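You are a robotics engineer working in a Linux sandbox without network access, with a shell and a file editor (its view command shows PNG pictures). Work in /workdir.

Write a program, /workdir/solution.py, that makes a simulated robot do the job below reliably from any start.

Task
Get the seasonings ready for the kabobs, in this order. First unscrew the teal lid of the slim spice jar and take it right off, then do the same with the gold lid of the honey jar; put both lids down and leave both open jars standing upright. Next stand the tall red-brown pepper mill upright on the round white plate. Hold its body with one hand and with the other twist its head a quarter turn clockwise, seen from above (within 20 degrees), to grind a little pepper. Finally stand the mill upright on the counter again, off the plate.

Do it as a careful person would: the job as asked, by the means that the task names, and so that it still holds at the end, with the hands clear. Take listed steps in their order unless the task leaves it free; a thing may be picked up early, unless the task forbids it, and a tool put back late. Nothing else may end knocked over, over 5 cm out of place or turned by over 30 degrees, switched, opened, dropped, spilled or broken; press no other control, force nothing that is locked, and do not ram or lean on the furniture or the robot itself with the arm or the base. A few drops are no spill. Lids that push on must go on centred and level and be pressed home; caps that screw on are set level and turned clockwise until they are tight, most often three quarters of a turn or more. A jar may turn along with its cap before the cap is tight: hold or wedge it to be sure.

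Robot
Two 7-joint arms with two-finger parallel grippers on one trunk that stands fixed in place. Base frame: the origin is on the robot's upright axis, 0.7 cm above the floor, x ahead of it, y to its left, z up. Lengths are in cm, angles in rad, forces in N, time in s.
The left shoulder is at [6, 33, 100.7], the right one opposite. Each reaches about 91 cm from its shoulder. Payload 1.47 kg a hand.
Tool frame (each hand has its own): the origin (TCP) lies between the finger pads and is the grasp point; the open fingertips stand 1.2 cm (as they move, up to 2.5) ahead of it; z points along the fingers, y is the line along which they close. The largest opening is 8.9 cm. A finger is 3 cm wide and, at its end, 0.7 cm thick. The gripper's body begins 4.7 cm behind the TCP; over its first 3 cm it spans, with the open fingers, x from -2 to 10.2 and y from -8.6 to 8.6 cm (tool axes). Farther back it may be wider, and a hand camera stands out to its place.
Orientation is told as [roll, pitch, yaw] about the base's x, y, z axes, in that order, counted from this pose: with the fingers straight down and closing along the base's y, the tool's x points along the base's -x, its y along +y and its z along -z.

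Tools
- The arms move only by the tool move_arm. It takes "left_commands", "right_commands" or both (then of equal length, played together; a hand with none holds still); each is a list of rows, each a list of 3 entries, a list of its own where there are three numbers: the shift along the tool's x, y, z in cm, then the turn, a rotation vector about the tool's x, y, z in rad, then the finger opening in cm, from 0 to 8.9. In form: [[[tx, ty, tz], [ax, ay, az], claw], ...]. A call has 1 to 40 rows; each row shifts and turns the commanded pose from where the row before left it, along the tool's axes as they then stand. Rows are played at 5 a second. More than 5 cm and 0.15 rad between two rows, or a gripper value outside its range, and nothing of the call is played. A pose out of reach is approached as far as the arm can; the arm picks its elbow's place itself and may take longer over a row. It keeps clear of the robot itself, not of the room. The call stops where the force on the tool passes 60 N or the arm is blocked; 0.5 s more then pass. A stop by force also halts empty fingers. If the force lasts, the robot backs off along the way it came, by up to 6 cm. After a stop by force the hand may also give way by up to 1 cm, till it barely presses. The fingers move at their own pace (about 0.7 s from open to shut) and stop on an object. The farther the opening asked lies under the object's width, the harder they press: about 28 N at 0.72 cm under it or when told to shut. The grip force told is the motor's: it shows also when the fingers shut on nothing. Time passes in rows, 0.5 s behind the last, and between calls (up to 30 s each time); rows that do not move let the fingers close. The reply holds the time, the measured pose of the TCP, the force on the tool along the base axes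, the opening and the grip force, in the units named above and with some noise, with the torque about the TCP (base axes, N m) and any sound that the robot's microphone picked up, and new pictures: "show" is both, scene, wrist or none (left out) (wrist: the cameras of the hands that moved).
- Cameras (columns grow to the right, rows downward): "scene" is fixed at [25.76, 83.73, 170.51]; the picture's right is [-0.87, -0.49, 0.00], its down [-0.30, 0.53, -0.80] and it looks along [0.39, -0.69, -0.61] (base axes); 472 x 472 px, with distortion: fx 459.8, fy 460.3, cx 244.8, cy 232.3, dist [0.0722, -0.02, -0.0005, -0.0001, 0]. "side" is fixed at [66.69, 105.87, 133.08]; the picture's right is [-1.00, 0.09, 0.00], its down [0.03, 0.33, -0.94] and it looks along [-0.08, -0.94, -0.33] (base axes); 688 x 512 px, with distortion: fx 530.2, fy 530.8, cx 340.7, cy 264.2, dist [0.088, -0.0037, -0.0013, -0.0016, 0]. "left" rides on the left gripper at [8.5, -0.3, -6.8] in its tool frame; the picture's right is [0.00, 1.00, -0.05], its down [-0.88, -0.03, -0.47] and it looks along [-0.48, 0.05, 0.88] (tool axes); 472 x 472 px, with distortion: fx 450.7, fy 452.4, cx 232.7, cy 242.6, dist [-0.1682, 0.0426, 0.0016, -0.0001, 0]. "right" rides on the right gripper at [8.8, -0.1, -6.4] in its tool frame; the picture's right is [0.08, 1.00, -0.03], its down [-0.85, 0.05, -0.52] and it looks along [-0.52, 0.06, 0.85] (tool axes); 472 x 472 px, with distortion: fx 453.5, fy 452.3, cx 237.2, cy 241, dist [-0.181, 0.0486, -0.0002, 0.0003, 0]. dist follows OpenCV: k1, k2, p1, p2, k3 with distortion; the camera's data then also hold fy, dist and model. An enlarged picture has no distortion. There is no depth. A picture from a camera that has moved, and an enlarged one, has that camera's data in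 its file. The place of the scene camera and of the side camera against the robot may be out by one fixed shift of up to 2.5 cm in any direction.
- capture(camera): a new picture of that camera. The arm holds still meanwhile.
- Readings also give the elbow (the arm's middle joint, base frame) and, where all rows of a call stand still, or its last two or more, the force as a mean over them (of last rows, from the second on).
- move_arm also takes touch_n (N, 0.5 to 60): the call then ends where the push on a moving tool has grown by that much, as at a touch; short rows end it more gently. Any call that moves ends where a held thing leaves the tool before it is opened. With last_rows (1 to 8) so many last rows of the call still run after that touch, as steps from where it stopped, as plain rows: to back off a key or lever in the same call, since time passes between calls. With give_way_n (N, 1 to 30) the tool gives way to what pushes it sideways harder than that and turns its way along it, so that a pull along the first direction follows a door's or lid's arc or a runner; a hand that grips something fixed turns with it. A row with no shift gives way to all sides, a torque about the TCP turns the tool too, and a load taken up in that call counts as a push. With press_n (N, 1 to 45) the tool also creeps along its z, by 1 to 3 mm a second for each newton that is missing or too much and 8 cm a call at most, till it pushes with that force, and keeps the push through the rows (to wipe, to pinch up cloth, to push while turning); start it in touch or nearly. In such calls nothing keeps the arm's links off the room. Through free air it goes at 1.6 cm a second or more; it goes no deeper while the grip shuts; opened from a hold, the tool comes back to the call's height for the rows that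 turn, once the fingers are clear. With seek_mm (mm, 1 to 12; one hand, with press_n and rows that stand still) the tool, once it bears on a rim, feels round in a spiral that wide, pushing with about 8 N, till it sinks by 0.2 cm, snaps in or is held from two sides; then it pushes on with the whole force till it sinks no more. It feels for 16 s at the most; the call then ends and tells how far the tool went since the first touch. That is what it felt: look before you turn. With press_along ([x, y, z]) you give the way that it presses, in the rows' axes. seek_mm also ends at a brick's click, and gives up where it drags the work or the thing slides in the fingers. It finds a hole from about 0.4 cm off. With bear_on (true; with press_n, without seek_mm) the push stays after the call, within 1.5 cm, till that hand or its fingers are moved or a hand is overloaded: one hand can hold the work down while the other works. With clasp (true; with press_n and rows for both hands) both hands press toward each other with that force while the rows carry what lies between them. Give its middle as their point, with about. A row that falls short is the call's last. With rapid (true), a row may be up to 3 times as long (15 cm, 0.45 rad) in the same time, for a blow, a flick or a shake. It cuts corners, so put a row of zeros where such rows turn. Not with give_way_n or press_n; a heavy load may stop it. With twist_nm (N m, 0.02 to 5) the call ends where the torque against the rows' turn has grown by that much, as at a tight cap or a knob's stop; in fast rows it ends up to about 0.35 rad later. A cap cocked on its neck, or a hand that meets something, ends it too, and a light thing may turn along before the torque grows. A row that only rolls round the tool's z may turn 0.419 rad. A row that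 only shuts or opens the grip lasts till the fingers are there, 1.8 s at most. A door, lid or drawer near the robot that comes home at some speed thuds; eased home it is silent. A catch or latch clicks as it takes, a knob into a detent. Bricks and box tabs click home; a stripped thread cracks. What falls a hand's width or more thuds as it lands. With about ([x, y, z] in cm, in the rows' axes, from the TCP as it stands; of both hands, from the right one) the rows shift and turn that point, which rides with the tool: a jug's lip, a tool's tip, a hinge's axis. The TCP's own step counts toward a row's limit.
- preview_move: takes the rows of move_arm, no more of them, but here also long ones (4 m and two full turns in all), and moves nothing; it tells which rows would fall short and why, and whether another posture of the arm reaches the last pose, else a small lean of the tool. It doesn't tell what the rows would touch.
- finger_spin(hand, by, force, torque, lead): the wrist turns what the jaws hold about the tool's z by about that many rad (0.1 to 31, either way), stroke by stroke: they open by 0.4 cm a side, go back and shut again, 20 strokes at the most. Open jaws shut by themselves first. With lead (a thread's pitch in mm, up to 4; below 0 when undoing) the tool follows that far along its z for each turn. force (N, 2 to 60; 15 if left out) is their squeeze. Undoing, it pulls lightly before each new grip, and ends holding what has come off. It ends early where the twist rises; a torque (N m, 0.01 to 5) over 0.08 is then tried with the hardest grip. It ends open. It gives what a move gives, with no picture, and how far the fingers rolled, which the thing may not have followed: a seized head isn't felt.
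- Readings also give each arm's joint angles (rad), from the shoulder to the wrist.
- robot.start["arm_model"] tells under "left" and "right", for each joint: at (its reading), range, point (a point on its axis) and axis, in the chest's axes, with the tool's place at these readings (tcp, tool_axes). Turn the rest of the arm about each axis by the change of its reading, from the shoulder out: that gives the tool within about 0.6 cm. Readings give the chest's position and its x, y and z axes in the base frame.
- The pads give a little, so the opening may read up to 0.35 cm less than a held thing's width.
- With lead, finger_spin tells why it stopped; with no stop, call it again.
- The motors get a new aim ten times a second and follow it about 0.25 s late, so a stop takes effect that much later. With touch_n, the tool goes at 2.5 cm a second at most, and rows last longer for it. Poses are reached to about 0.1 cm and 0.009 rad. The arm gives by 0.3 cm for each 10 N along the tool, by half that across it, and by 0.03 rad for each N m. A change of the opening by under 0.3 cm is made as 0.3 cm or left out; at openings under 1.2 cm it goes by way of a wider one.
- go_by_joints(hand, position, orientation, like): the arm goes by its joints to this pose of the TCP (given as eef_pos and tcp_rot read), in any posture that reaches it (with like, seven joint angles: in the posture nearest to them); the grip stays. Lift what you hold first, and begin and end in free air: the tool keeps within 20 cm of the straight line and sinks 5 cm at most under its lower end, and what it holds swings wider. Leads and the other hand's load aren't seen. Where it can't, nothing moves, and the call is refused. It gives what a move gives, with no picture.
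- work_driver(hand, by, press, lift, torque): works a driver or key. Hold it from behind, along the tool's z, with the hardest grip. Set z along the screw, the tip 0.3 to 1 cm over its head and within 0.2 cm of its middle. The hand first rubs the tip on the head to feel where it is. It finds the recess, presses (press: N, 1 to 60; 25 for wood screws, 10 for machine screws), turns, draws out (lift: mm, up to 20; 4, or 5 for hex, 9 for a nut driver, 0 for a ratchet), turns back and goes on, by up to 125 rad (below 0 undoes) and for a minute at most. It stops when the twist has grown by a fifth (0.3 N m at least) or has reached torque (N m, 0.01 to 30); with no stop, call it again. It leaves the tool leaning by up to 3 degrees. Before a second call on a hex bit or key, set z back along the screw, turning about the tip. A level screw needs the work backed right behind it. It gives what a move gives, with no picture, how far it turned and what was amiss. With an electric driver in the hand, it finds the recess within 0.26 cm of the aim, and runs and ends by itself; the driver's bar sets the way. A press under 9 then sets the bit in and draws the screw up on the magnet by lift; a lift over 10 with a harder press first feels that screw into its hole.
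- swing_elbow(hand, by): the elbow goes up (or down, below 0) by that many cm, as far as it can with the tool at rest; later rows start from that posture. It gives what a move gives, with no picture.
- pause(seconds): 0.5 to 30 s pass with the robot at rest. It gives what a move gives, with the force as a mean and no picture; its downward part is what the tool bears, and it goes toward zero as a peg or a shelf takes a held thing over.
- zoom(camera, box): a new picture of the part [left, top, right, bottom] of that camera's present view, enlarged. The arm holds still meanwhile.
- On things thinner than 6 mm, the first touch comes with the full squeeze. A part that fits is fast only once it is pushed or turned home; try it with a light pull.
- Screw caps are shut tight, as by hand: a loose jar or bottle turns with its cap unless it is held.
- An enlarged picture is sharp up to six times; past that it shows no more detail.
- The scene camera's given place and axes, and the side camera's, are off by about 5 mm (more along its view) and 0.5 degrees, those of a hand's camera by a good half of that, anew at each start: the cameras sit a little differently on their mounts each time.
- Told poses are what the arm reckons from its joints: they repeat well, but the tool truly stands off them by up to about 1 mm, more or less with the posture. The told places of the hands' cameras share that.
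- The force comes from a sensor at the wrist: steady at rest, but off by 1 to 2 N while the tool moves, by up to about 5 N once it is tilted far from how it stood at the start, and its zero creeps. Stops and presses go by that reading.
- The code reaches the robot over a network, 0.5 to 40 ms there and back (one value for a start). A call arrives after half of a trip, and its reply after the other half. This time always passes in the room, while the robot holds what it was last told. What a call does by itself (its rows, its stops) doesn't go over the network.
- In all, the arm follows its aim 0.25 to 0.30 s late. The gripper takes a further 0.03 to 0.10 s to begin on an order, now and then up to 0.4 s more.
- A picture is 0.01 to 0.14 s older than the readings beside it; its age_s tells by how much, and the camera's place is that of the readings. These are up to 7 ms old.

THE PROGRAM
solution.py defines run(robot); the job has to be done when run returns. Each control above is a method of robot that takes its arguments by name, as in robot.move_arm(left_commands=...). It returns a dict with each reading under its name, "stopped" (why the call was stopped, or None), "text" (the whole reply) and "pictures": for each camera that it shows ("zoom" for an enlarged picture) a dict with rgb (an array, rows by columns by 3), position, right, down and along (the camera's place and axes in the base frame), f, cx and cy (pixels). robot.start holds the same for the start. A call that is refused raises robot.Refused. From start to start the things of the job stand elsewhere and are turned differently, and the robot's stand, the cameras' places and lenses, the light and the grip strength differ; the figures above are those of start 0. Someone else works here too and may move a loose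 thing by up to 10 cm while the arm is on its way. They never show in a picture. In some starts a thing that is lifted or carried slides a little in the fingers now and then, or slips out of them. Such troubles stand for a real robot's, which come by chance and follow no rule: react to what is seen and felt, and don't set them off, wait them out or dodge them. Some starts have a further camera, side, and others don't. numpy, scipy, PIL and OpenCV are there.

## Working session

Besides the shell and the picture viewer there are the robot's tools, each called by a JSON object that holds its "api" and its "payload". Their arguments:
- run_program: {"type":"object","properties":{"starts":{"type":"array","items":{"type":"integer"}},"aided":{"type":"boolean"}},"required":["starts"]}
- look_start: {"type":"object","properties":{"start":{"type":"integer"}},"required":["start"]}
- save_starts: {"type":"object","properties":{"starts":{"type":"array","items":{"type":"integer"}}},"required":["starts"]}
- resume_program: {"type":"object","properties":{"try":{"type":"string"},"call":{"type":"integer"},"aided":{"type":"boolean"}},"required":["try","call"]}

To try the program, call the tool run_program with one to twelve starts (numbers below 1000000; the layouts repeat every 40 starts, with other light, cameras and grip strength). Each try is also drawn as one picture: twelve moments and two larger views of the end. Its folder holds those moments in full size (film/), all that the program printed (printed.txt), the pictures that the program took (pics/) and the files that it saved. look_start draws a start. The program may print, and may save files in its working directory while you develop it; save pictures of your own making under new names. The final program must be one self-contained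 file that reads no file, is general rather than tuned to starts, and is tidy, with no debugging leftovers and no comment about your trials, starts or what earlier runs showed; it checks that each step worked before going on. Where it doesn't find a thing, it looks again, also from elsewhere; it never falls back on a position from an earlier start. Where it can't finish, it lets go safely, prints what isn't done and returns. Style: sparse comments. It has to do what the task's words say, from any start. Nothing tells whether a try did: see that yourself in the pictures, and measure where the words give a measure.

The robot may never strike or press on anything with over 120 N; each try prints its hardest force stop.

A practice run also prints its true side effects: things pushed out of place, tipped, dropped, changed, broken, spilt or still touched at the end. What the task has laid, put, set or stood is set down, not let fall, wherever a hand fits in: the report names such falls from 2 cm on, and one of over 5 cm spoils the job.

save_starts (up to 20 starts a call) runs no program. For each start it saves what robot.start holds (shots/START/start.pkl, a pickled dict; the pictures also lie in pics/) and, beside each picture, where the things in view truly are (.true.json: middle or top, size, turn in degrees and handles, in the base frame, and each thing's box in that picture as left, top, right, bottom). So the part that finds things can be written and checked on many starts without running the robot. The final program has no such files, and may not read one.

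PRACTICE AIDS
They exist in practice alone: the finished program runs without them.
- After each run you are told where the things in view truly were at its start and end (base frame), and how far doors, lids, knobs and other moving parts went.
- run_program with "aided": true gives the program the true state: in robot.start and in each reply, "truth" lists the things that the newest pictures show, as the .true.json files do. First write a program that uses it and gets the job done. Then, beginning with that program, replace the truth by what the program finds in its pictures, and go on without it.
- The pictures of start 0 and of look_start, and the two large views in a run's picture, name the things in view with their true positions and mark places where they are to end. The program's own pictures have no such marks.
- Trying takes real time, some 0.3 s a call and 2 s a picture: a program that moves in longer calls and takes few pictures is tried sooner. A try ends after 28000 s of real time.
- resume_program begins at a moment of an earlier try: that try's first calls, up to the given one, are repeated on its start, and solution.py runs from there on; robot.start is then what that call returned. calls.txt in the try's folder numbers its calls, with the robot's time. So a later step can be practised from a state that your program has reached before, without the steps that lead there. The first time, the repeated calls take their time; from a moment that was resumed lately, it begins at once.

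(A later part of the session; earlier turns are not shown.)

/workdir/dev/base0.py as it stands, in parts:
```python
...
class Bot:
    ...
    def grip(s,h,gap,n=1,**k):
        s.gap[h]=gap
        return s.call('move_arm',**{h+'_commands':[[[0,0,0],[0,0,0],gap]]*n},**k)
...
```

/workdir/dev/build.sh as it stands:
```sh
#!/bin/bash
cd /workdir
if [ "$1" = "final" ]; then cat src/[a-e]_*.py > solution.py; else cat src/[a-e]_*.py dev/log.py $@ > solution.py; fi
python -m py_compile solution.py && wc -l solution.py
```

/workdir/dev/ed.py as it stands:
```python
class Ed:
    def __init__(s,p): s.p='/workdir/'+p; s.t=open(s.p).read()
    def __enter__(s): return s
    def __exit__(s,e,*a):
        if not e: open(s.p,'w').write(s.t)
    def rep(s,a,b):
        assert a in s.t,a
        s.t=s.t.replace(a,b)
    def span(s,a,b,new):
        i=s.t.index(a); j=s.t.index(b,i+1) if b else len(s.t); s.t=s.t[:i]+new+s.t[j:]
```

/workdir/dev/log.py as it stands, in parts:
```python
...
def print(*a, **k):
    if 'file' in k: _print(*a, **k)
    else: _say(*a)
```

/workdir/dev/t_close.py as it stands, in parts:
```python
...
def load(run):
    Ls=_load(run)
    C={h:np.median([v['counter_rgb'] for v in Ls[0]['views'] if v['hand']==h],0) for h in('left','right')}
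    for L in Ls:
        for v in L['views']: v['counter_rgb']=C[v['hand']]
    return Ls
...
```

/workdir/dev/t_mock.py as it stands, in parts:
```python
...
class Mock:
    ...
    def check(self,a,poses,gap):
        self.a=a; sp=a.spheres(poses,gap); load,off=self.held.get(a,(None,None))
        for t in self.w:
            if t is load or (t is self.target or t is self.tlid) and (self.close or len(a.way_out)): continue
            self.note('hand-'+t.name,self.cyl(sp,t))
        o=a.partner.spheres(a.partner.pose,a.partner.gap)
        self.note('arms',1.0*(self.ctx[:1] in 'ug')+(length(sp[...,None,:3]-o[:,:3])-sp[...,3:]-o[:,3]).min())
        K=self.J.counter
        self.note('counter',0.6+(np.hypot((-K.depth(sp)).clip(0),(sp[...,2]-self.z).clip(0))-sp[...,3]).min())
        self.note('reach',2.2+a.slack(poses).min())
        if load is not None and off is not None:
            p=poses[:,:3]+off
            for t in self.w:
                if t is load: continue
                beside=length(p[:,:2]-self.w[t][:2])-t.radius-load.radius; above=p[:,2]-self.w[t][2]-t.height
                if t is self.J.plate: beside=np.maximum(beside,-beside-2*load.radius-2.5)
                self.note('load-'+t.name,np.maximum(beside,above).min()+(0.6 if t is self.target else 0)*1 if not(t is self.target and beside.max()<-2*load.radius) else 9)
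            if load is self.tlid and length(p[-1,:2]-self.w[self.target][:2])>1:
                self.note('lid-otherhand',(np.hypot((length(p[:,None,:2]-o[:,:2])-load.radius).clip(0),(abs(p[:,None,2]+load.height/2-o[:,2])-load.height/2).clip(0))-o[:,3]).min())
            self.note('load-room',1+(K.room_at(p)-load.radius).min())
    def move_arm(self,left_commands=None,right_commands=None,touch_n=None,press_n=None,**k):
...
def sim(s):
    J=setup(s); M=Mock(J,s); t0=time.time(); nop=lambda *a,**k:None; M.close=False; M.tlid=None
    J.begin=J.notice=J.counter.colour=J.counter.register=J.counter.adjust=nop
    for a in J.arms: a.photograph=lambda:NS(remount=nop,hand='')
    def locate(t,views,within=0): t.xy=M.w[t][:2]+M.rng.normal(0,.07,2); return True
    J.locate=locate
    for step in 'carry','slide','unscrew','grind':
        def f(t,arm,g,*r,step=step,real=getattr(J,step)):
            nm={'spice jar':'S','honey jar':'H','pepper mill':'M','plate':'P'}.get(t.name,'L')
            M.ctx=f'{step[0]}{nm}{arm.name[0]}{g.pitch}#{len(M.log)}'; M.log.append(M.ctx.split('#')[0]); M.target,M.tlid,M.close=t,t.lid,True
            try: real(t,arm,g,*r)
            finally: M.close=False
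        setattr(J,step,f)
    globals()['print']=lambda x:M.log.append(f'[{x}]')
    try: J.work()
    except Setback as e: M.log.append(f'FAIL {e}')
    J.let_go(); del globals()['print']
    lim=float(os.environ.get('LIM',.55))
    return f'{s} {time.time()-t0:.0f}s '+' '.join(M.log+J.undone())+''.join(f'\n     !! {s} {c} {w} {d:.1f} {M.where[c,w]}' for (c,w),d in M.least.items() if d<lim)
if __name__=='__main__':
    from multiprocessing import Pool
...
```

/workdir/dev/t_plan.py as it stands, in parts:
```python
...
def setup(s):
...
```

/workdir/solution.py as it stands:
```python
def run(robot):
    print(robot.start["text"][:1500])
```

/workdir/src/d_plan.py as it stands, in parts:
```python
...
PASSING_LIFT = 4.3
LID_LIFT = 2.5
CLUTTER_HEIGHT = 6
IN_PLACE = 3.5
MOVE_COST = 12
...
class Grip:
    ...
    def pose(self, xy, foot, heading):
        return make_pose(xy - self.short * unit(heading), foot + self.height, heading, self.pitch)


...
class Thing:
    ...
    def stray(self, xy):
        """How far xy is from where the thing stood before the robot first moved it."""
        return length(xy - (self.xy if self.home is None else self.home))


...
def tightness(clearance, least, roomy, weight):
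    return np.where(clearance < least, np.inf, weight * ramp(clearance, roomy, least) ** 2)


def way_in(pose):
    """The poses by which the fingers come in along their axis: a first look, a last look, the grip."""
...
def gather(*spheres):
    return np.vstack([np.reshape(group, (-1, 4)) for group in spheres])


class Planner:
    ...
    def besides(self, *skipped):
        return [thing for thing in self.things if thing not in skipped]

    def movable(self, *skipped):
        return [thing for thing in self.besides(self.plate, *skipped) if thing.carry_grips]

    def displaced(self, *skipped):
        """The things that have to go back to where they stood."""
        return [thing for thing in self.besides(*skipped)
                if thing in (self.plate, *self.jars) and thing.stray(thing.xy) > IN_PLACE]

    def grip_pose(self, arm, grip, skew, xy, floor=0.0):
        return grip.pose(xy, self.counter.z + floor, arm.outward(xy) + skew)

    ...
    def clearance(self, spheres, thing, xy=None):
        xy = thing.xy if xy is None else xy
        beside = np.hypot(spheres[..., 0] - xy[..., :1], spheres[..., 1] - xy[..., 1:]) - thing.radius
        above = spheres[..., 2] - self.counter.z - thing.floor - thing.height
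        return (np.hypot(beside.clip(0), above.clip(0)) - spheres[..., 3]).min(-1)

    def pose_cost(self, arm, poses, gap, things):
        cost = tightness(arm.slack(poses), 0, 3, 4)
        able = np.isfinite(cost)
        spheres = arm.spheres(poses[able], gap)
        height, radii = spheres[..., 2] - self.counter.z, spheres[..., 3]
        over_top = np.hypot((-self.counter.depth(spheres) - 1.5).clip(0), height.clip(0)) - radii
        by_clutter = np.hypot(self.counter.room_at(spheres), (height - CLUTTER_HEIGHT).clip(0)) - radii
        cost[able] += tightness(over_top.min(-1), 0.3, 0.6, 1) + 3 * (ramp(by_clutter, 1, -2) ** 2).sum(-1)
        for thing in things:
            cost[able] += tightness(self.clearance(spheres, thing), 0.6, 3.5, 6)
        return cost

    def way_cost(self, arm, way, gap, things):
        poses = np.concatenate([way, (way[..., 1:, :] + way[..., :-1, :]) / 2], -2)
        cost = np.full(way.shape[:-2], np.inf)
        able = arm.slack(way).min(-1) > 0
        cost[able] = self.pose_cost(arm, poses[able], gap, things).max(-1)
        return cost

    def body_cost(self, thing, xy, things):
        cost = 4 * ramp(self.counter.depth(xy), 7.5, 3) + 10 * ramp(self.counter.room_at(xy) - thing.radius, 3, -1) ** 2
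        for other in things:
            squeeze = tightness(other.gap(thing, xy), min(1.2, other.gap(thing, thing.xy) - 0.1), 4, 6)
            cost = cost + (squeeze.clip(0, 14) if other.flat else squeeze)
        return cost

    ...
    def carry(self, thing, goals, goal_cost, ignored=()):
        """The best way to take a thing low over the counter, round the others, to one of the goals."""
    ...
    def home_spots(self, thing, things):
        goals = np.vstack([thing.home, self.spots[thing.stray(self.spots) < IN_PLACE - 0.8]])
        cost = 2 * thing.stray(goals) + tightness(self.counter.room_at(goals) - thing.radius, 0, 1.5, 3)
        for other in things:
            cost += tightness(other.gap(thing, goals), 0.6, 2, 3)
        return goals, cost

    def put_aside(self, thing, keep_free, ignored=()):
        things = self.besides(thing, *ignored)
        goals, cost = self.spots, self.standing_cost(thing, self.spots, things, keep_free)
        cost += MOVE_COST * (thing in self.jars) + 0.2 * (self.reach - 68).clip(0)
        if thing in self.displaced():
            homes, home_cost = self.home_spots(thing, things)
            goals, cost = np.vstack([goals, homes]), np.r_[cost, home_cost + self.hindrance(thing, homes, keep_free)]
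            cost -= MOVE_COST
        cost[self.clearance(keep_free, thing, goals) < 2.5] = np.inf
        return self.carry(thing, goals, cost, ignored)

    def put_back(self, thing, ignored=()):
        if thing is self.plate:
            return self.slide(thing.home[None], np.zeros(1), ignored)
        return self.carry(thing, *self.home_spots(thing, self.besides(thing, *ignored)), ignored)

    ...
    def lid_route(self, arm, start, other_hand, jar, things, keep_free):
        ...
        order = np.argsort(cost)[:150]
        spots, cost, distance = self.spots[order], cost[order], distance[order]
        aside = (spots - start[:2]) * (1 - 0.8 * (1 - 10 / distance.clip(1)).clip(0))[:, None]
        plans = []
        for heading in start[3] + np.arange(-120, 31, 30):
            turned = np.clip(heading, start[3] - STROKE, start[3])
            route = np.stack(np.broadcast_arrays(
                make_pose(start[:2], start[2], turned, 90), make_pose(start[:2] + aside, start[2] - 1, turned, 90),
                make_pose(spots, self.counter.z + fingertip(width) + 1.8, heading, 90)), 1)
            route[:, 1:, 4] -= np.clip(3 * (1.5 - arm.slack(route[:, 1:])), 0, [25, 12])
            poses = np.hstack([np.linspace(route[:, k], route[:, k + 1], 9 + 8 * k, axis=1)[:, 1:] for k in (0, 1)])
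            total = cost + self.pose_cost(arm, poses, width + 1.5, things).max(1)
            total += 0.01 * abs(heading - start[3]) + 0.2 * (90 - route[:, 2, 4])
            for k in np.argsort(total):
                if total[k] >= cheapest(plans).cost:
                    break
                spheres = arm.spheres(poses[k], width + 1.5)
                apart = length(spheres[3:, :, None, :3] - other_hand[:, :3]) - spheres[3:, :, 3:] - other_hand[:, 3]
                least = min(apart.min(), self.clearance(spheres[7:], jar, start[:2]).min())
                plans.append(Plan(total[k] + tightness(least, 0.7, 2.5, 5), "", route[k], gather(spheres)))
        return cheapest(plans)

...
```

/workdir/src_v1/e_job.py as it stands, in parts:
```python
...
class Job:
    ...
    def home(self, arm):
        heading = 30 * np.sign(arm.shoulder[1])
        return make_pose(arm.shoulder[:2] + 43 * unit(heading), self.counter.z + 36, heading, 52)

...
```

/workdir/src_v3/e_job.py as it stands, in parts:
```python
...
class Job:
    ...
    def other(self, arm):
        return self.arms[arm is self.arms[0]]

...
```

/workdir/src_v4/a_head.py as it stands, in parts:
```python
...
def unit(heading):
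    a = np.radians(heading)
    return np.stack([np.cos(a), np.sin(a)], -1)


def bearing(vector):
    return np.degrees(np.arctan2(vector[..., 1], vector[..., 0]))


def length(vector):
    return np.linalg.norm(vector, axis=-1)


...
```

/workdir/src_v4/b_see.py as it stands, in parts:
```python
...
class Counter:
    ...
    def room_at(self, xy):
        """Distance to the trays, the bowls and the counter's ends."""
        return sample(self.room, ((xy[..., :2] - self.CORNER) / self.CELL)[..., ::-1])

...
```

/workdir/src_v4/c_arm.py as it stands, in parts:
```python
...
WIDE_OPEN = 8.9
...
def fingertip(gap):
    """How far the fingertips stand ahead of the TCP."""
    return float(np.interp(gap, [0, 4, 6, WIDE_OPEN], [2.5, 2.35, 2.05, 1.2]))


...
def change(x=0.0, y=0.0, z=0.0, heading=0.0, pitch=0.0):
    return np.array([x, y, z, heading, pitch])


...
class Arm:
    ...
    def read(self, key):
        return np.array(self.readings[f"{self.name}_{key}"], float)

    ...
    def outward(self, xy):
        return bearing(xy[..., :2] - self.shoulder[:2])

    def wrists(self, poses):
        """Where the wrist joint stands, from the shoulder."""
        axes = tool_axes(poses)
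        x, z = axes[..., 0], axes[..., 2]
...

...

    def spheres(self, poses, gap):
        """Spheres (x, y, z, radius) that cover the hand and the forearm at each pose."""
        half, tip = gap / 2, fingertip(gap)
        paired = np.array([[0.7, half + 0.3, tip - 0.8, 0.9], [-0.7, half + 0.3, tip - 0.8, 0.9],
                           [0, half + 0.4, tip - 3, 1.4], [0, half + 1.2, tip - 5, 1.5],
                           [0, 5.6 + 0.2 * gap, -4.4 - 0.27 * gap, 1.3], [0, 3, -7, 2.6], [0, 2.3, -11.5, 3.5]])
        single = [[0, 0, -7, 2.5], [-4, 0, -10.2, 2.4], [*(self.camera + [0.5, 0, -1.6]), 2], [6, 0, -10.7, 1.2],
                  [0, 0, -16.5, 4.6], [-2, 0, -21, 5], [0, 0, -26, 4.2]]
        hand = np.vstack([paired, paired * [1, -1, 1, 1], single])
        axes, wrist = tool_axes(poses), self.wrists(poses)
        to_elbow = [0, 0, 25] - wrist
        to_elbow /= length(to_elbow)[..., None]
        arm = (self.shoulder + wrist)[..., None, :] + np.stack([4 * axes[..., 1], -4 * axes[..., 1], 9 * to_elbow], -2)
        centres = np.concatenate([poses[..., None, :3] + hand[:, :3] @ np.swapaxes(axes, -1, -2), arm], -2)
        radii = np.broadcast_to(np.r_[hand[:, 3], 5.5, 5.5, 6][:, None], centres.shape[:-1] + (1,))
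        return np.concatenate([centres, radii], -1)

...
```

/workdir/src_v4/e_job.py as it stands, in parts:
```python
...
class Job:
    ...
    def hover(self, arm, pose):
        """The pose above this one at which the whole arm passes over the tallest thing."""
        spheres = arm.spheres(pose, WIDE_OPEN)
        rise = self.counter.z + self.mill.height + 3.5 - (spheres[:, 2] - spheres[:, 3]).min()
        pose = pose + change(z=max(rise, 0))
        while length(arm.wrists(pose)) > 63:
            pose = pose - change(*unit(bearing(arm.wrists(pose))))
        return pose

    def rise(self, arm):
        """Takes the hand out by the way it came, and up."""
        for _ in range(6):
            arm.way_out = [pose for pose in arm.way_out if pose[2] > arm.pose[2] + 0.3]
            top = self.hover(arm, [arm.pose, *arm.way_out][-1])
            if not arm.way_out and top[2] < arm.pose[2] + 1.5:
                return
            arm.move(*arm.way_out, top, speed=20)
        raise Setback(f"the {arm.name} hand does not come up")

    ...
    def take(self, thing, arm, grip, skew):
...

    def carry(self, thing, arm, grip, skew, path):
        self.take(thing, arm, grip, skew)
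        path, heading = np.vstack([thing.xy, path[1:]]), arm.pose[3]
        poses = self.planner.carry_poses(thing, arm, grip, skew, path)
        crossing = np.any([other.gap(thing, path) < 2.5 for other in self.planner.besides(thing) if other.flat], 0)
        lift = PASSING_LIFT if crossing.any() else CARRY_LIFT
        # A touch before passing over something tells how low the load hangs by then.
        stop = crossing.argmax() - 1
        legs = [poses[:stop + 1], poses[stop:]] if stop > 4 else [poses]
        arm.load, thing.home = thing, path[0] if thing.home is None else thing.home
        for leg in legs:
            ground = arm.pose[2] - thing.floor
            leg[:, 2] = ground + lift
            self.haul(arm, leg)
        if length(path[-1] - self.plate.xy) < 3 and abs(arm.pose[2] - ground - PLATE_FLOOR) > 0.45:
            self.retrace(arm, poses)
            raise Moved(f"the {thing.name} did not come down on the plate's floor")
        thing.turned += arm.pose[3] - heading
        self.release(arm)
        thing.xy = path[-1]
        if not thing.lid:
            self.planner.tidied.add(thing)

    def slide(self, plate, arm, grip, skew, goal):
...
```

```bash
cd /workdir && dev/build.sh final; ls runs | tr '\n' ' '; python - <<'E'
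import glob,re,numpy as np
n=0
for f in sorted(glob.glob('runs/0*/log.txt')):
    out=[]
    for l in open(f):
        m=re.search(r'^\s*([\d.]+) #\d+ (\w) .*?\(([^)]*)\) gap.* q \(([^)]*)\)(.*)',l)
        if not m: continue
        q=np.array(m[4].split(),float); n+=1
        if abs(q[2])>1.15 and abs(q[1])>0.95 or 'out of reach' in m[5]: out.append((m[1],m[2],np.round(np.array(m[3].split(),float)).tolist(),m[4],m[5][58:130]))
    if out: print(f,len(out)); [print('   ',*o) for o in (out[:1]+[o for o in out[1:] if 'row' in o[4]])[:3]]
print(n)
E
```

```text
1513 solution.py
003_start0 004_start0 005_start0 006_start0 007_start40 007_start41 007_start42 007_start43 007_start45 007_start46 007_start49 007_start52 007_start62 007_start65 007_start74 007_start78 008_start0 009_start1 009_start2 009_start25 009_start3 009_start4 009_start5 009_start6 009_start9 010_start4 011_start4 012_start0 013_start1 013_start25 013_start3 013_start6 014_start1 015_start1 016_start11 016_start12 016_start18 016_start22 016_start23 016_start28 016_start35 016_start37 016_start38 016_start7 017_start100 017_start88 017_start90 017_start93 017_start94 017_start95 017_start96 017_start97 017_start99 018_start88 019_start100 020_start100 020_start101 020_start104 020_start106 020_start107 020_start109 020_start110 020_start111 020_start112 020_start88 021_start113 021_start114 021_start116 021_start119 022_start120 022_start122 022_start124 022_start125 022_start129 022_start142 022_start153 022_start154 022_start156 022_start159 023_start208 023_start210 023_start211 023_start215 023_start217 023_start218 023_start219 023_start223 023_start238 023_start249 024_start1001 024_start1003 024_start1006 024_start1007 024_start1012 024_start1013 024_start1014 024_start1016 024_start1020 024_start1021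 025_start1007 025_start1020 026_start1020 027_start1020 028_start1007 runs/009_start1/log.txt 6
    318.4 l [59.0, 28.0, 104.0, 9.0, 14.0] -1.5 -1.1 1.3 2.6 -0.5 -0.8 1.4 
    327.4 l [60.0, 59.0, 105.0, 41.0, 14.0] -2.2 -1.1 1.4 2.4 -0.5 -0.7 1.4 ed by as much as was asked; the commanded pose now lies on the row's lin
runs/009_start2/log.txt 9
    226.7 l [50.0, -33.0, 98.0, -40.0, 12.0] -1.5 -1.1 2.2 1.6 0.2 -0.4 0.7 
runs/012_start0/log.txt 6
    32.8 r [70.0, -6.0, 99.0, 5.0, 50.0] -2.3 -1.3 1.4 0.8 -1.6 -1.2 3.1 
    38.4 r [63.0, 2.0, 99.0, 52.0, 49.0] -2.2 -1.2 1.6 1.1 -1.3 -1.4 2.1 ged by as much as was asked; the commanded pose now lies on the row's li
runs/013_start1/log.txt 9
    93.7 l [50.0, -8.0, 108.0, -6.0, 12.0] -0.8 -1.1 1.5 2.3 0.0 -0.0 1.1 
runs/013_start6/log.txt 11
    181.0 r [51.0, -18.0, 104.0, 2.0, 14.0] -1.0 -1.1 1.2 2.8 -0.5 -0.7 1.4 
    191.6 r [73.0, -43.0, 102.0, -23.0, 14.0] -2.2 -1.1 1.6 2.1 -0.4 -0.6 1.4 ged by as much as was asked; the commanded pose now lies on the row's li
runs/016_start11/log.txt 2
    400.0 l [63.0, 52.0, 103.0, 3.0, 14.0] 1.5 -1.0 -1.6 2.4 0.3 -0.7 -1.2 ged by as much as was asked; the commanded pose now lies on the row's li
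runs/016_start12/log.txt 7
    91.9 l [59.0, -34.0, 97.0, -32.0, 25.0] -1.8 -1.1 2.4 1.1 0.0 0.0 0.7 
    94.2 l [59.0, -34.0, 96.0, -32.0, 25.0] -1.8 -1.1 2.4 1.1 0.0 0.0 0.7 ed by as much as was asked; the commanded pose now lies on the row's lin
runs/016_start18/log.txt 4
    357.2 r [62.0, 28.0, 103.0, 32.0, 14.0] -1.7 -1.0 2.2 1.4 0.1 -0.3 0.7 nged by as much as was asked; the commanded pose now lies on the row's l
    522.7 r [59.0, 28.0, 95.0, 34.0, 25.0] -1.8 -1.0 2.4 1.5 -0.1 -0.2 0.8 ged by as much as was asked; the commanded pose now lies on the row's li
runs/016_start23/log.txt 4
    134.9 l [58.0, -11.0, 98.0, -24.0, 12.0] -1.4 -1.0 1.9 2.1 0.1 -0.6 1.0 
runs/016_start35/log.txt 2
    447.1 l [69.0, 58.0, 104.0, 22.0, 50.0] 0.1 1.1 -1.5 0.9 -1.7 -1.2 2.6 
runs/016_start37/log.txt 1
    403.8 r [43.0, -55.0, 127.0, -30.0, 52.0] -2.1 1.0 2.5 1.9 -1.1 1.6 0.7 
runs/016_start7/log.txt 6
    205.6 r [45.0, 4.0, 107.0, 5.0, 12.0] -0.6 -1.1 1.4 2.5 -0.1 -0.0 1.2 
runs/017_start100/log.txt 4
    101.7 l [58.0, -15.0, 98.0, -26.0, 12.0] -1.4 -1.1 1.9 2.0 0.1 -0.6 0.9 
runs/017_start88/log.txt 4
    230.8 l [61.0, -1.0, 97.0, -17.0, 12.0] -1.5 -1.0 1.9 2.3 0.1 -0.7 0.9 
runs/017_start94/log.txt 5
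    92.4 l [50.0, -8.0, 107.0, -24.0, 12.0] -1.0 -1.2 1.3 2.3 -0.7 -0.7 1.8 
runs/017_start96/log.txt 3
    216.9 r [45.0, 3.0, 107.0, 4.0, 12.0] -0.6 -1.1 1.3 2.5 -0.1 -0.0 1.2 
    439.5 l [69.0, 74.0, 102.0, 18.0, 14.0] 1.7 -1.0 -1.9 1.8 0.2 -0.5 -1.1 ged by as much as was asked; the commanded pose now lies on the row's li
runs/017_start97/log.txt 8
    168.5 l [56.0, -5.0, 98.0, -20.0, 12.0] -1.3 -1.0 1.9 2.3 0.1 -0.7 0.8 
    287.8 l [60.0, -24.0, 108.0, -47.0, 25.0] 0.5 1.0 1.2 0.9 1.5 -0.7 -2.4 ged by as much as was asked; the commanded pose now lies on the row's li
runs/020_start100/log.txt 1
    328.3 r [59.0, -25.0, 127.0, 8.0, 47.0] -2.7 -0.7 1.5 0.5 -1.8 -1.6 2.8 n: row 6 (row 6: joint 6 at its end (1 is at the shoulder); short by 2.1
runs/020_start104/log.txt 5
    173.9 r [49.0, 8.0, 107.0, 6.0, 12.0] -0.8 -1.2 1.5 2.3 0.4 -0.1 0.9 
runs/020_start106/log.txt 5
    175.6 l [48.0, -8.0, 108.0, -7.0, 12.0] -0.7 -1.1 1.4 2.3 0.0 -0.0 1.1 
runs/020_start107/log.txt 12
    100.0 r [61.0, 5.0, 96.0, 20.0, 12.0] -1.5 -1.0 2.0 2.2 0.2 -0.7 0.8 
runs/020_start109/log.txt 5
    93.0 l [48.0, -7.0, 107.0, -6.0, 12.0] -0.8 -1.0 1.4 2.3 -0.8 -0.0 1.8 
runs/020_start111/log.txt 4
    121.7 l [55.0, -14.0, 99.0, -28.0, 12.0] -1.3 -1.0 1.9 2.1 0.1 -0.6 0.9 
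runs/020_start112/log.txt 4
    178.5 l [59.0, -10.0, 98.0, -23.0, 12.0] -1.4 -1.0 1.9 2.1 0.1 -0.6 0.9 
runs/020_start88/log.txt 3
    231.8 l [61.0, -2.0, 97.0, -17.0, 12.0] -1.5 -1.0 2.0 2.2 0.1 -0.7 0.8 
runs/021_start113/log.txt 10
    292.3 l [43.0, -4.0, 107.0, -6.0, 12.0] -0.5 -1.0 1.2 2.5 -0.9 0.0 1.9 
    453.1 l [66.0, 2.0, 107.0, -43.0, 25.0] 2.3 -1.0 -1.6 1.9 -1.8 0.3 0.8 ged by as much as was asked; the commanded pose now lies on the row's li
    462.3 l [58.0, 31.0, 108.0, -17.0, 25.0] 1.3 -1.1 -1.3 2.4 -1.8 0.4 0.9 ged by as much as was asked; the commanded pose now lies on the row's li
runs/021_start119/log.txt 1
    559.4 r [54.0, 0.0, 127.0, 35.0, 39.0] 0.9 0.7 -1.4 0.5 -1.9 -1.4 2.9 n: row 6 (row 6: the arm is stretched; short by 0.3 cm and 0.105 rad)
runs/022_start122/log.txt 3
    223.1 l [65.0, -13.0, 96.0, -23.0, 12.0] -1.7 -1.0 2.2 1.8 0.3 -0.6 0.6 
runs/022_start124/log.txt 8
    86.2 l [51.0, -6.0, 125.0, -37.0, 40.0] 0.8 0.6 -0.0 0.4 3.1 -1.3 -3.0 : row 3 (row 3: the arm is stretched; short by 0.7 cm and 0.035 rad)
    398.8 l [75.0, 60.0, 103.0, 6.0, 14.0] 1.8 -1.0 -1.8 1.9 0.4 -0.5 -1.3 ged by as much as was asked; the commanded pose now lies on the row's li
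    492.7 l [57.0, 17.0, 127.0, -17.0, 46.0] 3.1 -0.6 -1.9 0.6 2.2 -1.5 -2.9 : row 4 (row 4: joint 1 at its end (1 is at the shoulder); short by 0.4 
runs/022_start125/log.txt 4
    180.6 r [52.0, 6.0, 128.0, 41.0, 28.0] 3.1 -0.5 -1.6 1.1 2.1 -1.0 -2.6 n: row 3 (row 3: joint 1 at its end (1 is at the shoulder); short by 1.7
runs/022_start129/log.txt 2
    5.6 l [32.0, -4.0, 129.0, 180.0, 90.0] 0.9 0.4 0.3 0.4 -0.1 2.3 -2.1 : row 3 (row 3: the arm is stretched; short by 0.9 cm and 0.0 rad)
    192.8 l [29.0, -34.0, 112.0, -35.0, 12.0] 1.1 0.3 0.4 1.7 -1.8 0.9 2.0 : row 28 (row 28: the arm would meet the other arm; short by 1.0 cm and 
runs/022_start142/log.txt 1
    5.2 l [31.0, -6.0, 128.0, 180.0, 90.0] 1.0 0.4 0.1 0.5 -0.0 2.2 -2.1 : row 2 (row 2: the arm is stretched; short by 2.0 cm and 0.0 rad)
runs/022_start153/log.txt 7
    92.5 r [53.0, 6.0, 97.0, 23.0, 12.0] -1.2 -1.2 1.7 2.4 -0.1 -0.7 1.2 
runs/022_start154/log.txt 2
    387.7 l [67.0, 71.0, 103.0, 47.0, 14.0] -2.7 -1.0 1.8 2.0 -0.3 -0.5 1.2 ged by as much as was asked; the commanded pose now lies on the row's li
runs/022_start156/log.txt 10
    187.4 l [48.0, -7.0, 108.0, -24.0, 12.0] -0.9 -1.0 1.3 2.4 -0.5 -0.6 1.4 
    427.3 l [64.0, 28.0, 96.0, -20.0, 25.0] 1.9 -1.0 -1.5 2.4 0.6 -0.7 -1.5 ed by as much as was asked; the commanded pose now lies on the row's lin
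runs/022_start159/log.txt 3
    94.5 r [61.0, 5.0, 97.0, 20.0, 12.0] -1.5 -1.0 2.0 2.2 0.1 -0.7 0.9 
runs/025_start1007/log.txt 2
    204.5 r [45.0, 4.0, 107.0, 5.0, 12.0] -0.6 -1.1 1.3 2.5 -0.2 -0.0 1.3 
runs/025_start1020/log.txt 4
    106.6 l [57.0, -14.0, 98.0, -26.0, 12.0] -1.4 -1.1 1.9 2.1 0.1 -0.6 0.9 
11593
```

```bash
cd /workdir && export OMP_NUM_THREADS=1 OPENBLAS_NUM_THREADS=1; PYTHONPATH=dev python - <<'E'
from ed import Ed
with Ed('src/d_plan.py') as e:
    e.rep('''LID_LIFT = 2.5
''','''LID_LIFT = 2.5
LID_HOVER = 1.8
''')
    e.rep('fingertip(width) + 1.8, heading, 90)), 1)','fingertip(width) + LID_HOVER, heading, 90)), 1)')
    e.rep('''                spheres = arm.spheres(poses[k], width + 1.5)
''','''                spheres = arm.spheres(np.vstack([poses[k], route[k, 2] - change(z=LID_HOVER)]), width + 1.5)
''')
    e.rep('''                least = min(apart.min(), self.clearance(spheres[7:], jar, start[:2]).min())
''','''                least = min(apart.min(), self.clearance(spheres[7:], jar, start[:2]).min(),
                            *(self.clearance(spheres[-1], thing) for thing in things))
''')
with Ed('src/e_job.py') as e:
    e.rep('''    def carry(self, thing, arm, grip, skew, path):
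        self.take(''','''    def carry(self, thing, arm, grip, skew, path):
        if not thing.lid:
            self.planner.tidied.add(thing)
        self.take(''')
    e.rep('''        thing.xy = path[-1]
        if not thing.lid:
            self.planner.tidied.add(thing)
''','''        thing.xy = path[-1]
''')
    e.rep('''        lift = PASSING_LIFT if''','''        crossing |= self.counter.room_at(path) < thing.radius + 0.5
        lift = PASSING_LIFT if''')
with Ed('dev/t_mock.py') as e:
    e.rep("1+(K.room_at(p)-load.radius).min())","0.3+np.maximum(K.room_at(p)-load.radius,p[:,2]-self.z-2.8).min())")
    e.rep("'counter',0.6+","'counter',0.8+")
E
LIM=0.5 nohup python dev/t_mock.py "range(0,320)" > /tmp/m1.txt 2>&1 &
sleep 570; grep -E '!!|\[[A-Z]|FAIL|not ' /tmp/m1.txt | cut -c1-220; grep -c '^[0-9]' /tmp/m1.txt
```

```text
     !! 23 uHr12#5 lid-otherhand 0.1 unscrew lay_down move [ 64.9  -7.3  99.6 -26.3  74.3]left
     !! 25 uHl12#4 hand-pepper mill 0.3 travel rise move [ 65.3 -20.5 109.4 -27.1  86.8]right
     !! 47 cSl68#3 hand-honey jar 0.4 travel rise move [ 66.3  18.  104.2  33.   68. ]left
     !! 78  reach 0.4 overlook travel move [ 35.9 -47.3 128.1 -25.4  49. ]right
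     !! 78 cSr68#0 reach 0.4 overlook travel move [ 35.9 -47.3 128.1 -25.5  49.1]right
     !! 78 uHl12#3 reach 0.4 overlook travel move [ 36.  -47.3 128.1 -25.4  48.9]right
     !! 84 uHl12#4 hand-pepper mill 0.4 travel rise move [ 63.6 -19.4 106.9   2.5  90. ]right
     !! 96 uHl12#4 hand-pepper mill 0.4 travel rise move [ 65.5 -18.1 108.4 -10.8  86.2]right
98
```

```bash
sleep 575; grep -c '^[0-9]' /tmp/m1.txt
```

```text
215
```

```bash
sleep 575; grep -c '^[0-9]' /tmp/m1.txt
```

```text
305
```

```bash
for i in $(seq 56); do pgrep -f t_mock >/dev/null || break; sleep 10; done; grep -E '!!|\[[A-Z]|FAIL|not ' /tmp/m1.txt | grep -v 'reach 0' | cut -c1-260; grep -c '^[0-9]' /tmp/m1.txt
```

```text
     !! 23 uHr12#5 lid-otherhand 0.1 unscrew lay_down move [ 64.9  -7.3  99.6 -26.3  74.3]left
     !! 25 uHl12#4 hand-pepper mill 0.3 travel rise move [ 65.3 -20.5 109.4 -27.1  86.8]right
     !! 47 cSl68#3 hand-honey jar 0.4 travel rise move [ 66.3  18.  104.2  33.   68. ]left
     !! 84 uHl12#4 hand-pepper mill 0.4 travel rise move [ 63.6 -19.4 106.9   2.5  90. ]right
     !! 96 uHl12#4 hand-pepper mill 0.4 travel rise move [ 65.5 -18.1 108.4 -10.8  86.2]right
     !! 99 cHr50#3 load-bowl 0.5 carry haul move [ 74.   -9.5 100.3   3.9  50. ]right
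     !! 122 uHl12#4 hand-pepper mill -0.5 travel rise move [ 58.7 -23.7 117.  -12.7  90. ]right
     !! 137 uHl12#3 hand-pepper mill -0.9 travel rise move [ 59.7 -21.3 117.6  32.9  87.6]right
     !! 145 uHl12#4 hand-pepper mill 0.3 travel rise move [ 65.3 -20.5 109.4 -27.2  86.9]right
     !! 157 cSl50#12 hand-honey jar -0.6 touch_down lower nudge [ 60.5  13.7  97.3 -36.   50. ]left
     !! 163 cSl68#5 hand-honey jar 0.3 carry take move [ 61.7  -6.8 100.9 -66.3  68. ]left
     !! 182 cSr68#2 hand-honey jar 0.3 travel rise move [ 47.  -41.8 105.6 -28.2  68. ]right
203 17s cSl50 uSl12 uHr12 cHl50 sPl60 cSr25 cMr14 gMr14 cMl14 sPl60 cHl50 FAIL no way was found to go on the spice jar is not back in its place
     !! 203 uSl12#1 hand-pepper mill 0.4 travel rise move [ 61.9 -17.7 110.1 -28.2  90. ]right
     !! 222 cHl25#5 arms -1.8 travel rise move [ 23.5 -39.1 122.  -69.9  25. ]left
     !! 222 cHl25#11 arms -0.5 approach travel move [ 24.8 -38.7 122.  -75.3  25. ]left
     !! 253 uHl12#3 hand-pepper mill 0.3 unscrew twist_off nudge [ 62.7 -17.8 101.8 -36.   90. ]right
     !! 302 cHl25#5 arms -0.5 travel rise move [ 24.8 -38.7 122.  -75.3  25. ]left
     !! 302 cHl25#9 arms -0.5 approach travel move [ 24.8 -38.8 122.  -75.3  25. ]left
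     !! 305 uHl12#4 lid-otherhand -0.2 unscrew lay_down move [61.9  7.4 99.6 17.6 78.6]right
320
```

```bash
cd /workdir && export OMP_NUM_THREADS=1 OPENBLAS_NUM_THREADS=1; grep -n "way_in(" src/d_plan.py; cat > /tmp/d203.py <<'E'
import sys
code=open('dev/t_mock.py').read().split("if __name__")[0].replace("    lim=float","    globals()['JJ']=J\n    lim=float")
exec(code)
s=int(sys.argv[1]); J0=setup(s); print([(t.name,t.xy.round(1).tolist()) for t in J0.things])
print(sim(s)); J=JJ; P=J.planner
for t in J.things: print(t.name,t.xy.round(1),None if t.home is None else t.home.round(1),round(t.turned,1), t.radius)
S=P.displaced()[0]
print(P.put_back(S).cost,P.put_back(S,P.movable(S)).cost,P.put_back(S,P.besides(S)).cost,[ (t.name,P.put_back(S,[t]).cost) for t in P.besides(S)]); print(P.home_spots(S,P.besides(S)))
E
python /tmp/d203.py 203
```

```text
82:def way_in(pose):
202:            fixed += self.way_cost(arm, way_in(poses[:1]), grip.opening, things)[0]
210:            leaving = self.way_cost(arm, way_in(poses[-len(goals):]), grip.opening, things)
219:                               arm.spheres(way_in(poses[[0, route[-1]]]), grip.opening))
295:            cost = self.way_cost(holder, way_in(hold), grip.opening, things)
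308:            sweep = gather(holder.spheres(way_in(hold), grip.opening), turner.spheres(way, WIDE_OPEN), lid.sweep)
341:            hold = np.array([self.way_cost(holder, way_in(self.grip_pose(holder, grip, skew, xy, PLATE_FLOOR)),
365:            total += self.way_cost(arm, way_in(poses[:, [0, -1]]), grip.width, things).max(1)
383:            return gather(holder.spheres(way_in(hold), grip.opening), self.body_sweep(plate, spots[k:k + 1]))
[('spice jar', [75.3, 27.3]), ('honey jar', [61.0, 13.5]), ('pepper mill', [68.9, -26.9]), ('plate', [70.1, 44.6]), ('bowl', [92.9, -14.5])]
203 18s cSl50 uSl12 uHr12 cHl50 sPl60 cSr25 cMr14 gMr14 cMl14 sPl60 cHl50 FAIL no way was found to go on the spice jar is not back in its place
     !! 203 uSl12#1 hand-pepper mill 0.4 travel rise move [ 61.9 -17.7 110.1 -28.2  90. ]right
spice jar [ 61.9 -42.4] [75.3 27.3] -12.0 2.15
honey jar [61.  13.3] [61.  13.4] -0.1 3.47
pepper mill [62.5 -6.2] [ 68.9 -27. ] 11.8 2.9
plate [70.1 44.8] [70.1 44.8] 0.0 9.6
bowl [ 92.9 -14.5] None 0.0 12.6
lid of the spice jar [ 65.9 -16.6] None 0.0 1.95
lid of the honey jar [69.3  5.1] None 0.0 2.95
inf inf inf [('honey jar', inf), ('pepper mill', inf), ('plate', inf), ('bowl', inf), ('lid of the spice jar', inf), ('lid of the honey jar', inf)]
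(array([[75.28830598, 27.30369663],
       [72.83982464, 26.98468402],
       [74.69543979, 24.85004297],
       [74.83495274, 26.84517107],
       [74.97446568, 28.84029917],
       [76.83008084, 26.70565812],
       [76.96959378, 28.70078622]]), array([0.        , 4.93835192, 5.04852715, 1.28961211, 3.13664987,
       3.30739763, 4.37199635]))
```

```bash
cd /workdir && export OMP_NUM_THREADS=1 OPENBLAS_NUM_THREADS=1; PYTHONPATH=dev python - <<'E'
from ed import Ed
with Ed('src/c_arm.py') as e:
    e.rep('''    def spheres(self, poses, gap):
        """Spheres (x, y, z, radius) that cover the hand and the forearm at each pose."""''','''    def spheres(self, poses, gap, held=0.0):
        """Spheres (x, y, z, radius) that cover the forearm, the hand and a held lid at each pose."""''')
    e.rep("[0, 0, -26, 4.2]]","[0, 0, -26, 4.2], [0, 0, tip - 0.8, held]]")
with Ed('src/d_plan.py') as e:
    e.rep('''                spheres = arm.spheres(np.vstack([poses[k], route[k, 2] - change(z=LID_HOVER)]), width + 1.5)
''','''                down = route[k, 2] - change(z=LID_HOVER)
                spheres = arm.spheres(np.vstack([poses[k], down]), width + 1.5, jar.lid.radius)
''')
    e.rep('''        for thing in things:
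            cost[able] += tightness(self.clearance''','''        cost[able] += tightness((length(spheres[..., :2] - arm.partner.shoulder[:2]) - radii).min(-1), 8, 12, 4)
        for thing in things:
            cost[able] += tightness(self.clearance''')
    e.rep('''    def body_cost(self''','''    def grip_cost(self, arm, grip, poses, things):
        """The cost of coming in with open fingers and of shutting them."""
        cost = self.way_cost(arm, way_in(poses), grip.opening, things)
        able = np.isfinite(cost)
        cost[able] = np.maximum(cost[able], self.pose_cost(arm, poses[able], grip.width, things))
        return cost

    def body_cost(self''')
    e.rep("self.way_cost(arm, way_in(poses[:1]), grip.opening, things)[0]","self.grip_cost(arm, grip, poses[:1], things)[0]")
    e.rep("self.way_cost(arm, way_in(poses[-len(goals):]), grip.opening, things)","self.grip_cost(arm, grip, poses[-len(goals):], things)")
    e.rep("self.way_cost(holder, way_in(hold), grip.opening, things)","self.grip_cost(holder, grip, hold, things)")
    e.rep('''self.way_cost(holder, way_in(self.grip_pose(holder, grip, skew, xy, PLATE_FLOOR)),
                                           grip.opening, things)''','''self.grip_cost(holder, grip, self.grip_pose(holder, grip, skew, xy, PLATE_FLOOR), things)''')
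    e.rep('''        cost += MOVE_COST * (thing in self.jars) + 0.2 * (self.reach - 68).clip(0)
''','''        cost += 0.2 * (self.reach - 68).clip(0)
        if thing in self.jars:
            cost += MOVE_COST + 2 * (thing.stray(goals) - 50).clip(0)
''')
with Ed('src/e_job.py') as e:
    e.span('''        pose = pose + change(z=max(rise, 0))
''','''    def rise(self''','''        tops, room = [], []
        for sidestep in (0, -4, 4):
            top = pose + change(*(sidestep * unit(arm.outward(pose) + 90)), max(rise, 0))
            while length(arm.wrists(top)) > 63:
                top -= change(*unit(bearing(arm.wrists(top))))
            if rise < 4 or not self.planner:
                return top
            way_up = gather(arm.spheres(np.linspace(pose, top, 8)[1:], WIDE_OPEN))
            tops.append(top)
            room.append(min(self.planner.clearance(way_up, self.mill), 1.5))
        return tops[np.argmax(room)]

''')
E
sed -n '/def hover/,/def travel/p' src/e_job.py; LIM=0.5 python dev/t_mock.py "[23,25,47,84,96,122,137,157,163,182,203,222,302,305,9,22,38]"
```

```text
    def hover(self, arm, pose):
        """The pose above this one at which the whole arm passes over the tallest thing."""
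        spheres = arm.spheres(pose, WIDE_OPEN)
        rise = self.counter.z + self.mill.height + 3.5 - (spheres[:, 2] - spheres[:, 3]).min()
        tops, room = [], []
        for sidestep in (0, -4, 4):
            top = pose + change(*(sidestep * unit(arm.outward(pose) + 90)), max(rise, 0))
            while length(arm.wrists(top)) > 63:
                top -= change(*unit(bearing(arm.wrists(top))))
            if rise < 4 or not self.planner:
                return top
            way_up = gather(arm.spheres(np.linspace(pose, top, 8)[1:], WIDE_OPEN))
            tops.append(top)
            room.append(min(self.planner.clearance(way_up, self.mill), 1.5))
        return tops[np.argmax(room)]

    def rise(self, arm):
        """Takes the hand out by the way it came, and up."""
        for _ in range(6):
            arm.way_out = [pose for pose in arm.way_out if pose[2] > arm.pose[2] + 0.3]
            top = self.hover(arm, [arm.pose, *arm.way_out][-1])
            if not arm.way_out and top[2] < arm.pose[2] + 1.5:
                return
            arm.move(*arm.way_out, top, speed=20)
        raise Setback(f"the {arm.name} hand does not come up")

    def travel(self, arm, goal, opening=WIDE_OPEN, settle=0):
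23 23s cMr14 cSl68 uSl12 cSl68 cHl25 uHr12 sPl60 cLr62 cHr25 cMr14 gMr14 cMl14 sPl60 cHr25
25 20s cSl25 uSl12 cSl25 cHl25 uHl12 sPl60 cMl14 gMr14 cMl14 sPl60 cHl25 cSl25
     !! 25 uHl12#4 hand-pepper mill 0.4 travel rise move [ 65.6 -21.6 109.4 -27.1  86.8]right
47 12s cSl68 uSr12 uHr12 cSl68 sPl60 cMr14 gMr14 cMl14 sPl60
     !! 47 cSl68#3 hand-honey jar 0.4 travel rise move [ 66.3  18.  104.2  33.   68. ]left
84 14s cSl25 uSr12 cSl50 cHl25 uHl12 cHl25 sPl60 cMl14 gMr14 cMr14 sPl60
     !! 84 uHl12#4 hand-pepper mill 0.4 travel rise move [ 63.6 -19.4 106.9   2.5  90. ]right
96 14s cSl25 uSr12 cHl25 cSl25 uHl12 sPl60 cMl14 gMr14 cMr14 sPl60
122 13s cSl25 uSr12 cSl25 cHl25 uHl12 sPl60 cMl14 gMr14 cMr14 sPl60
137 17s cSl25 uSr12 cHr25 uHl12 sPl60 cSl50 cHr25 cMl25 gMr14 cMl14 sPl60
     !! 137 uHl12#3 hand-pepper mill -0.6 travel rise move [ 59.1 -18.6 117.6  32.9  87.6]right
157 26s cSl68 uSr12 uHr12 cHl68 sPl60 cSr25 cMr14 gMr14 cMr14 sPl60 cHl50 cMr25 cSl50
     !! 157 cSl50#12 hand-honey jar -0.6 touch_down lower nudge [ 60.5  13.7  97.3 -34.6  50. ]left
163 15s cSl68 uSl12 uHr12 cHl25 sPl60 cSl68 cMr25 gMr14 cMl14 sPl60 cHr25
     !! 163 cSl68#5 hand-honey jar 0.3 carry take move [ 61.7  -6.8 100.9 -66.3  68. ]left
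182 12s cSr68 uSl12 cSr68 uHl12 sPr60 cMr68 gMl14 cMr25 sPr60
203 21s cSl50 uSl12 uHr12 cHl50 sPl60 cSl50 cMr14 gMr14 cMl14 sPl60 cSl25 cHl50
222 14s cSr68 uSl12 cSr68 uHl12 sPr60 cHr68 cMr68 gMl14 cMl14 sPr60 cMl14 cHr68
302 19s cSr68 uSl12 cSr68 cHl25 uHl12 cLr80 cLr80 cHr68 cMr68 gMl14 cMl14 cHr68
305 27s cSl25 uSl12 cSl25 cMr14 cHl25 uHl12 sPl60 cHr25 cMr14 gMr14 cMl14 sPl60 cSl25 cMl14 cHl25
9 10s cSr68 uSl12 cSr68 uHl12 cMr68 gMl14 cMl14
22 11s cSr68 uSl12 cSr68 uHl12 sPr60 cMr68 gMl14 cMl14 sPr60
38 10s cSr68 uSl12 uHl12 cMr68 gMl14 cMl14
```

```bash
cd /workdir && export OMP_NUM_THREADS=1 OPENBLAS_NUM_THREADS=1; PYTHONPATH=dev python - <<'E'
from ed import Ed
with Ed('src/e_job.py') as e:
    e.rep("for sidestep in (0, -4, 4):","for sidestep in (0, -4, 4, -8, 8):")
    e.rep('''        crossing = np.any([other.gap(thing, path) < 2.5 for other in self.planner.besides(thing) if other.flat], 0)
''','''        others = self.planner.besides(thing)
        crossing = np.any([other.gap(thing, path) < 2.5 for other in others if other.flat], 0)
''')
    e.rep('''        stop = crossing.argmax() - 1
''','''        roomy = np.isfinite(self.planner.pose_cost(arm, poses, grip.width, others))
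        stop = max(np.flatnonzero(roomy[:crossing.argmax()]), default=0)
''')
E
LIM=0.5 nohup python dev/t_mock.py "[137,157]+list(range(0,40))+list(range(320,560))" > /tmp/m2.txt 2>&1 &
sleep 575; grep -E '!!|\[[A-Z]|FAIL|not ' /tmp/m2.txt | grep -v 'reach 0' | cut -c1-260; grep -c '^[0-9]' /tmp/m2.txt
```

```text
     !! 137 uHl12#3 hand-pepper mill -0.3 travel rise move [ 66.5 -18.8 106.4  32.9  87.6]right
     !! 25 uHl12#4 hand-pepper mill 0.4 travel rise move [ 65.6 -21.6 109.4 -27.1  86.8]right
81
```

```bash
sleep 575; grep -c '^[0-9]' /tmp/m2.txt
```

```text
176
```

```bash
sleep 575; grep -c '^[0-9]' /tmp/m2.txt
```

```text
259
```

```bash
for i in $(seq 56); do [ $(grep -c '^[0-9]' /tmp/m2.txt) -ge 282 ] && break; sleep 10; done; grep -E '!!|\[[A-Z]|FAIL|not |Error' /tmp/m2.txt | grep -v 'reach 0' | cut -c1-260; grep -c '^[0-9]' /tmp/m2.txt
```

```text
     !! 137 uHl12#3 hand-pepper mill -0.3 travel rise move [ 66.5 -18.8 106.4  32.9  87.6]right
     !! 25 uHl12#4 hand-pepper mill 0.4 travel rise move [ 65.6 -21.6 109.4 -27.1  86.8]right
     !! 381 cSl68#0 hand-honey jar 0.3 carry take move [ 64.1  13.8 101.1  12.5  68. ]left
     !! 383 cSl68#1 hand-honey jar 0.5 carry take move [ 73.1   8.1 101.5  -5.   68. ]left
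     !! 383 cSl68#3 hand-honey jar 0.4 travel rise move [ 71.8   8.2 104.8  -5.   68. ]left
     !! 408 uHl12#4 hand-pepper mill -0.2 travel rise move [ 58.9 -22.  118.5 -27.2  86.6]right
437 43s cMr14 cSl50 uSl12 cHr25 uHr12 cHr25 sPl60 cMr25 gMr14 cMl14 sPl60 cHl25 cSr25 cSr25 cHl25 cHl25 cSr25 cSr25 cHl25 cHl25 cSr25 cSr25 cHl25 cHl25 cSr25 cSr25 cHl25 cHl25 cSr25 cSr25 cHl25 cHl25 cSr25 cSr25 cHl25 cHl25 cSr25 cSr25 cHl25 cHl25 cSr25 cSr25 
438 8s cSr68 uSl12 cSr68 uHl12 FAIL no way was found to go on the pepper is not ground
     !! 452 cSr68#0 hand-honey jar 0.4 carry take move [ 67.6   6.2 100.9  32.5  68. ]right
     !! 452 cSr68#2 hand-honey jar 0.4 travel rise move [ 66.5   5.5 104.2  32.5  68. ]right
502 9s cSr68 uSl12 cSr68 uHl12 sPr60 FAIL no way was found to go on the pepper is not ground the plate is not back in its place
     !! 526 uHl12#3 hand-pepper mill -0.8 travel rise move [ 65.7 -16.  106.    4.1  88.6]right
     !! 532 uHl12#3 hand-pepper mill 0.3 travel rise move [ 63.4 -15.3 108.8 -55.9  88.3]right
537 38s cSl25 uSr12 cSl25 cHl68 uHl12 sPl60 cMl25 gMr14 cMl14 sPl60 cSl25 cSl25 cSl25 cSl25 cSl25 cSl25 cSl25 cSl25 cSl25 cSl25 cSl25 cSl25 cSl25 cSl25 cSl25 cSl25 cSl25 cSl25 cSl25 cSl25 cSl25 cSl25 cSl25 cSl25 cSl25 cSl25 cSl25 cSl25 cSl25 cSl25 cSl25 cSl25 
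282
```

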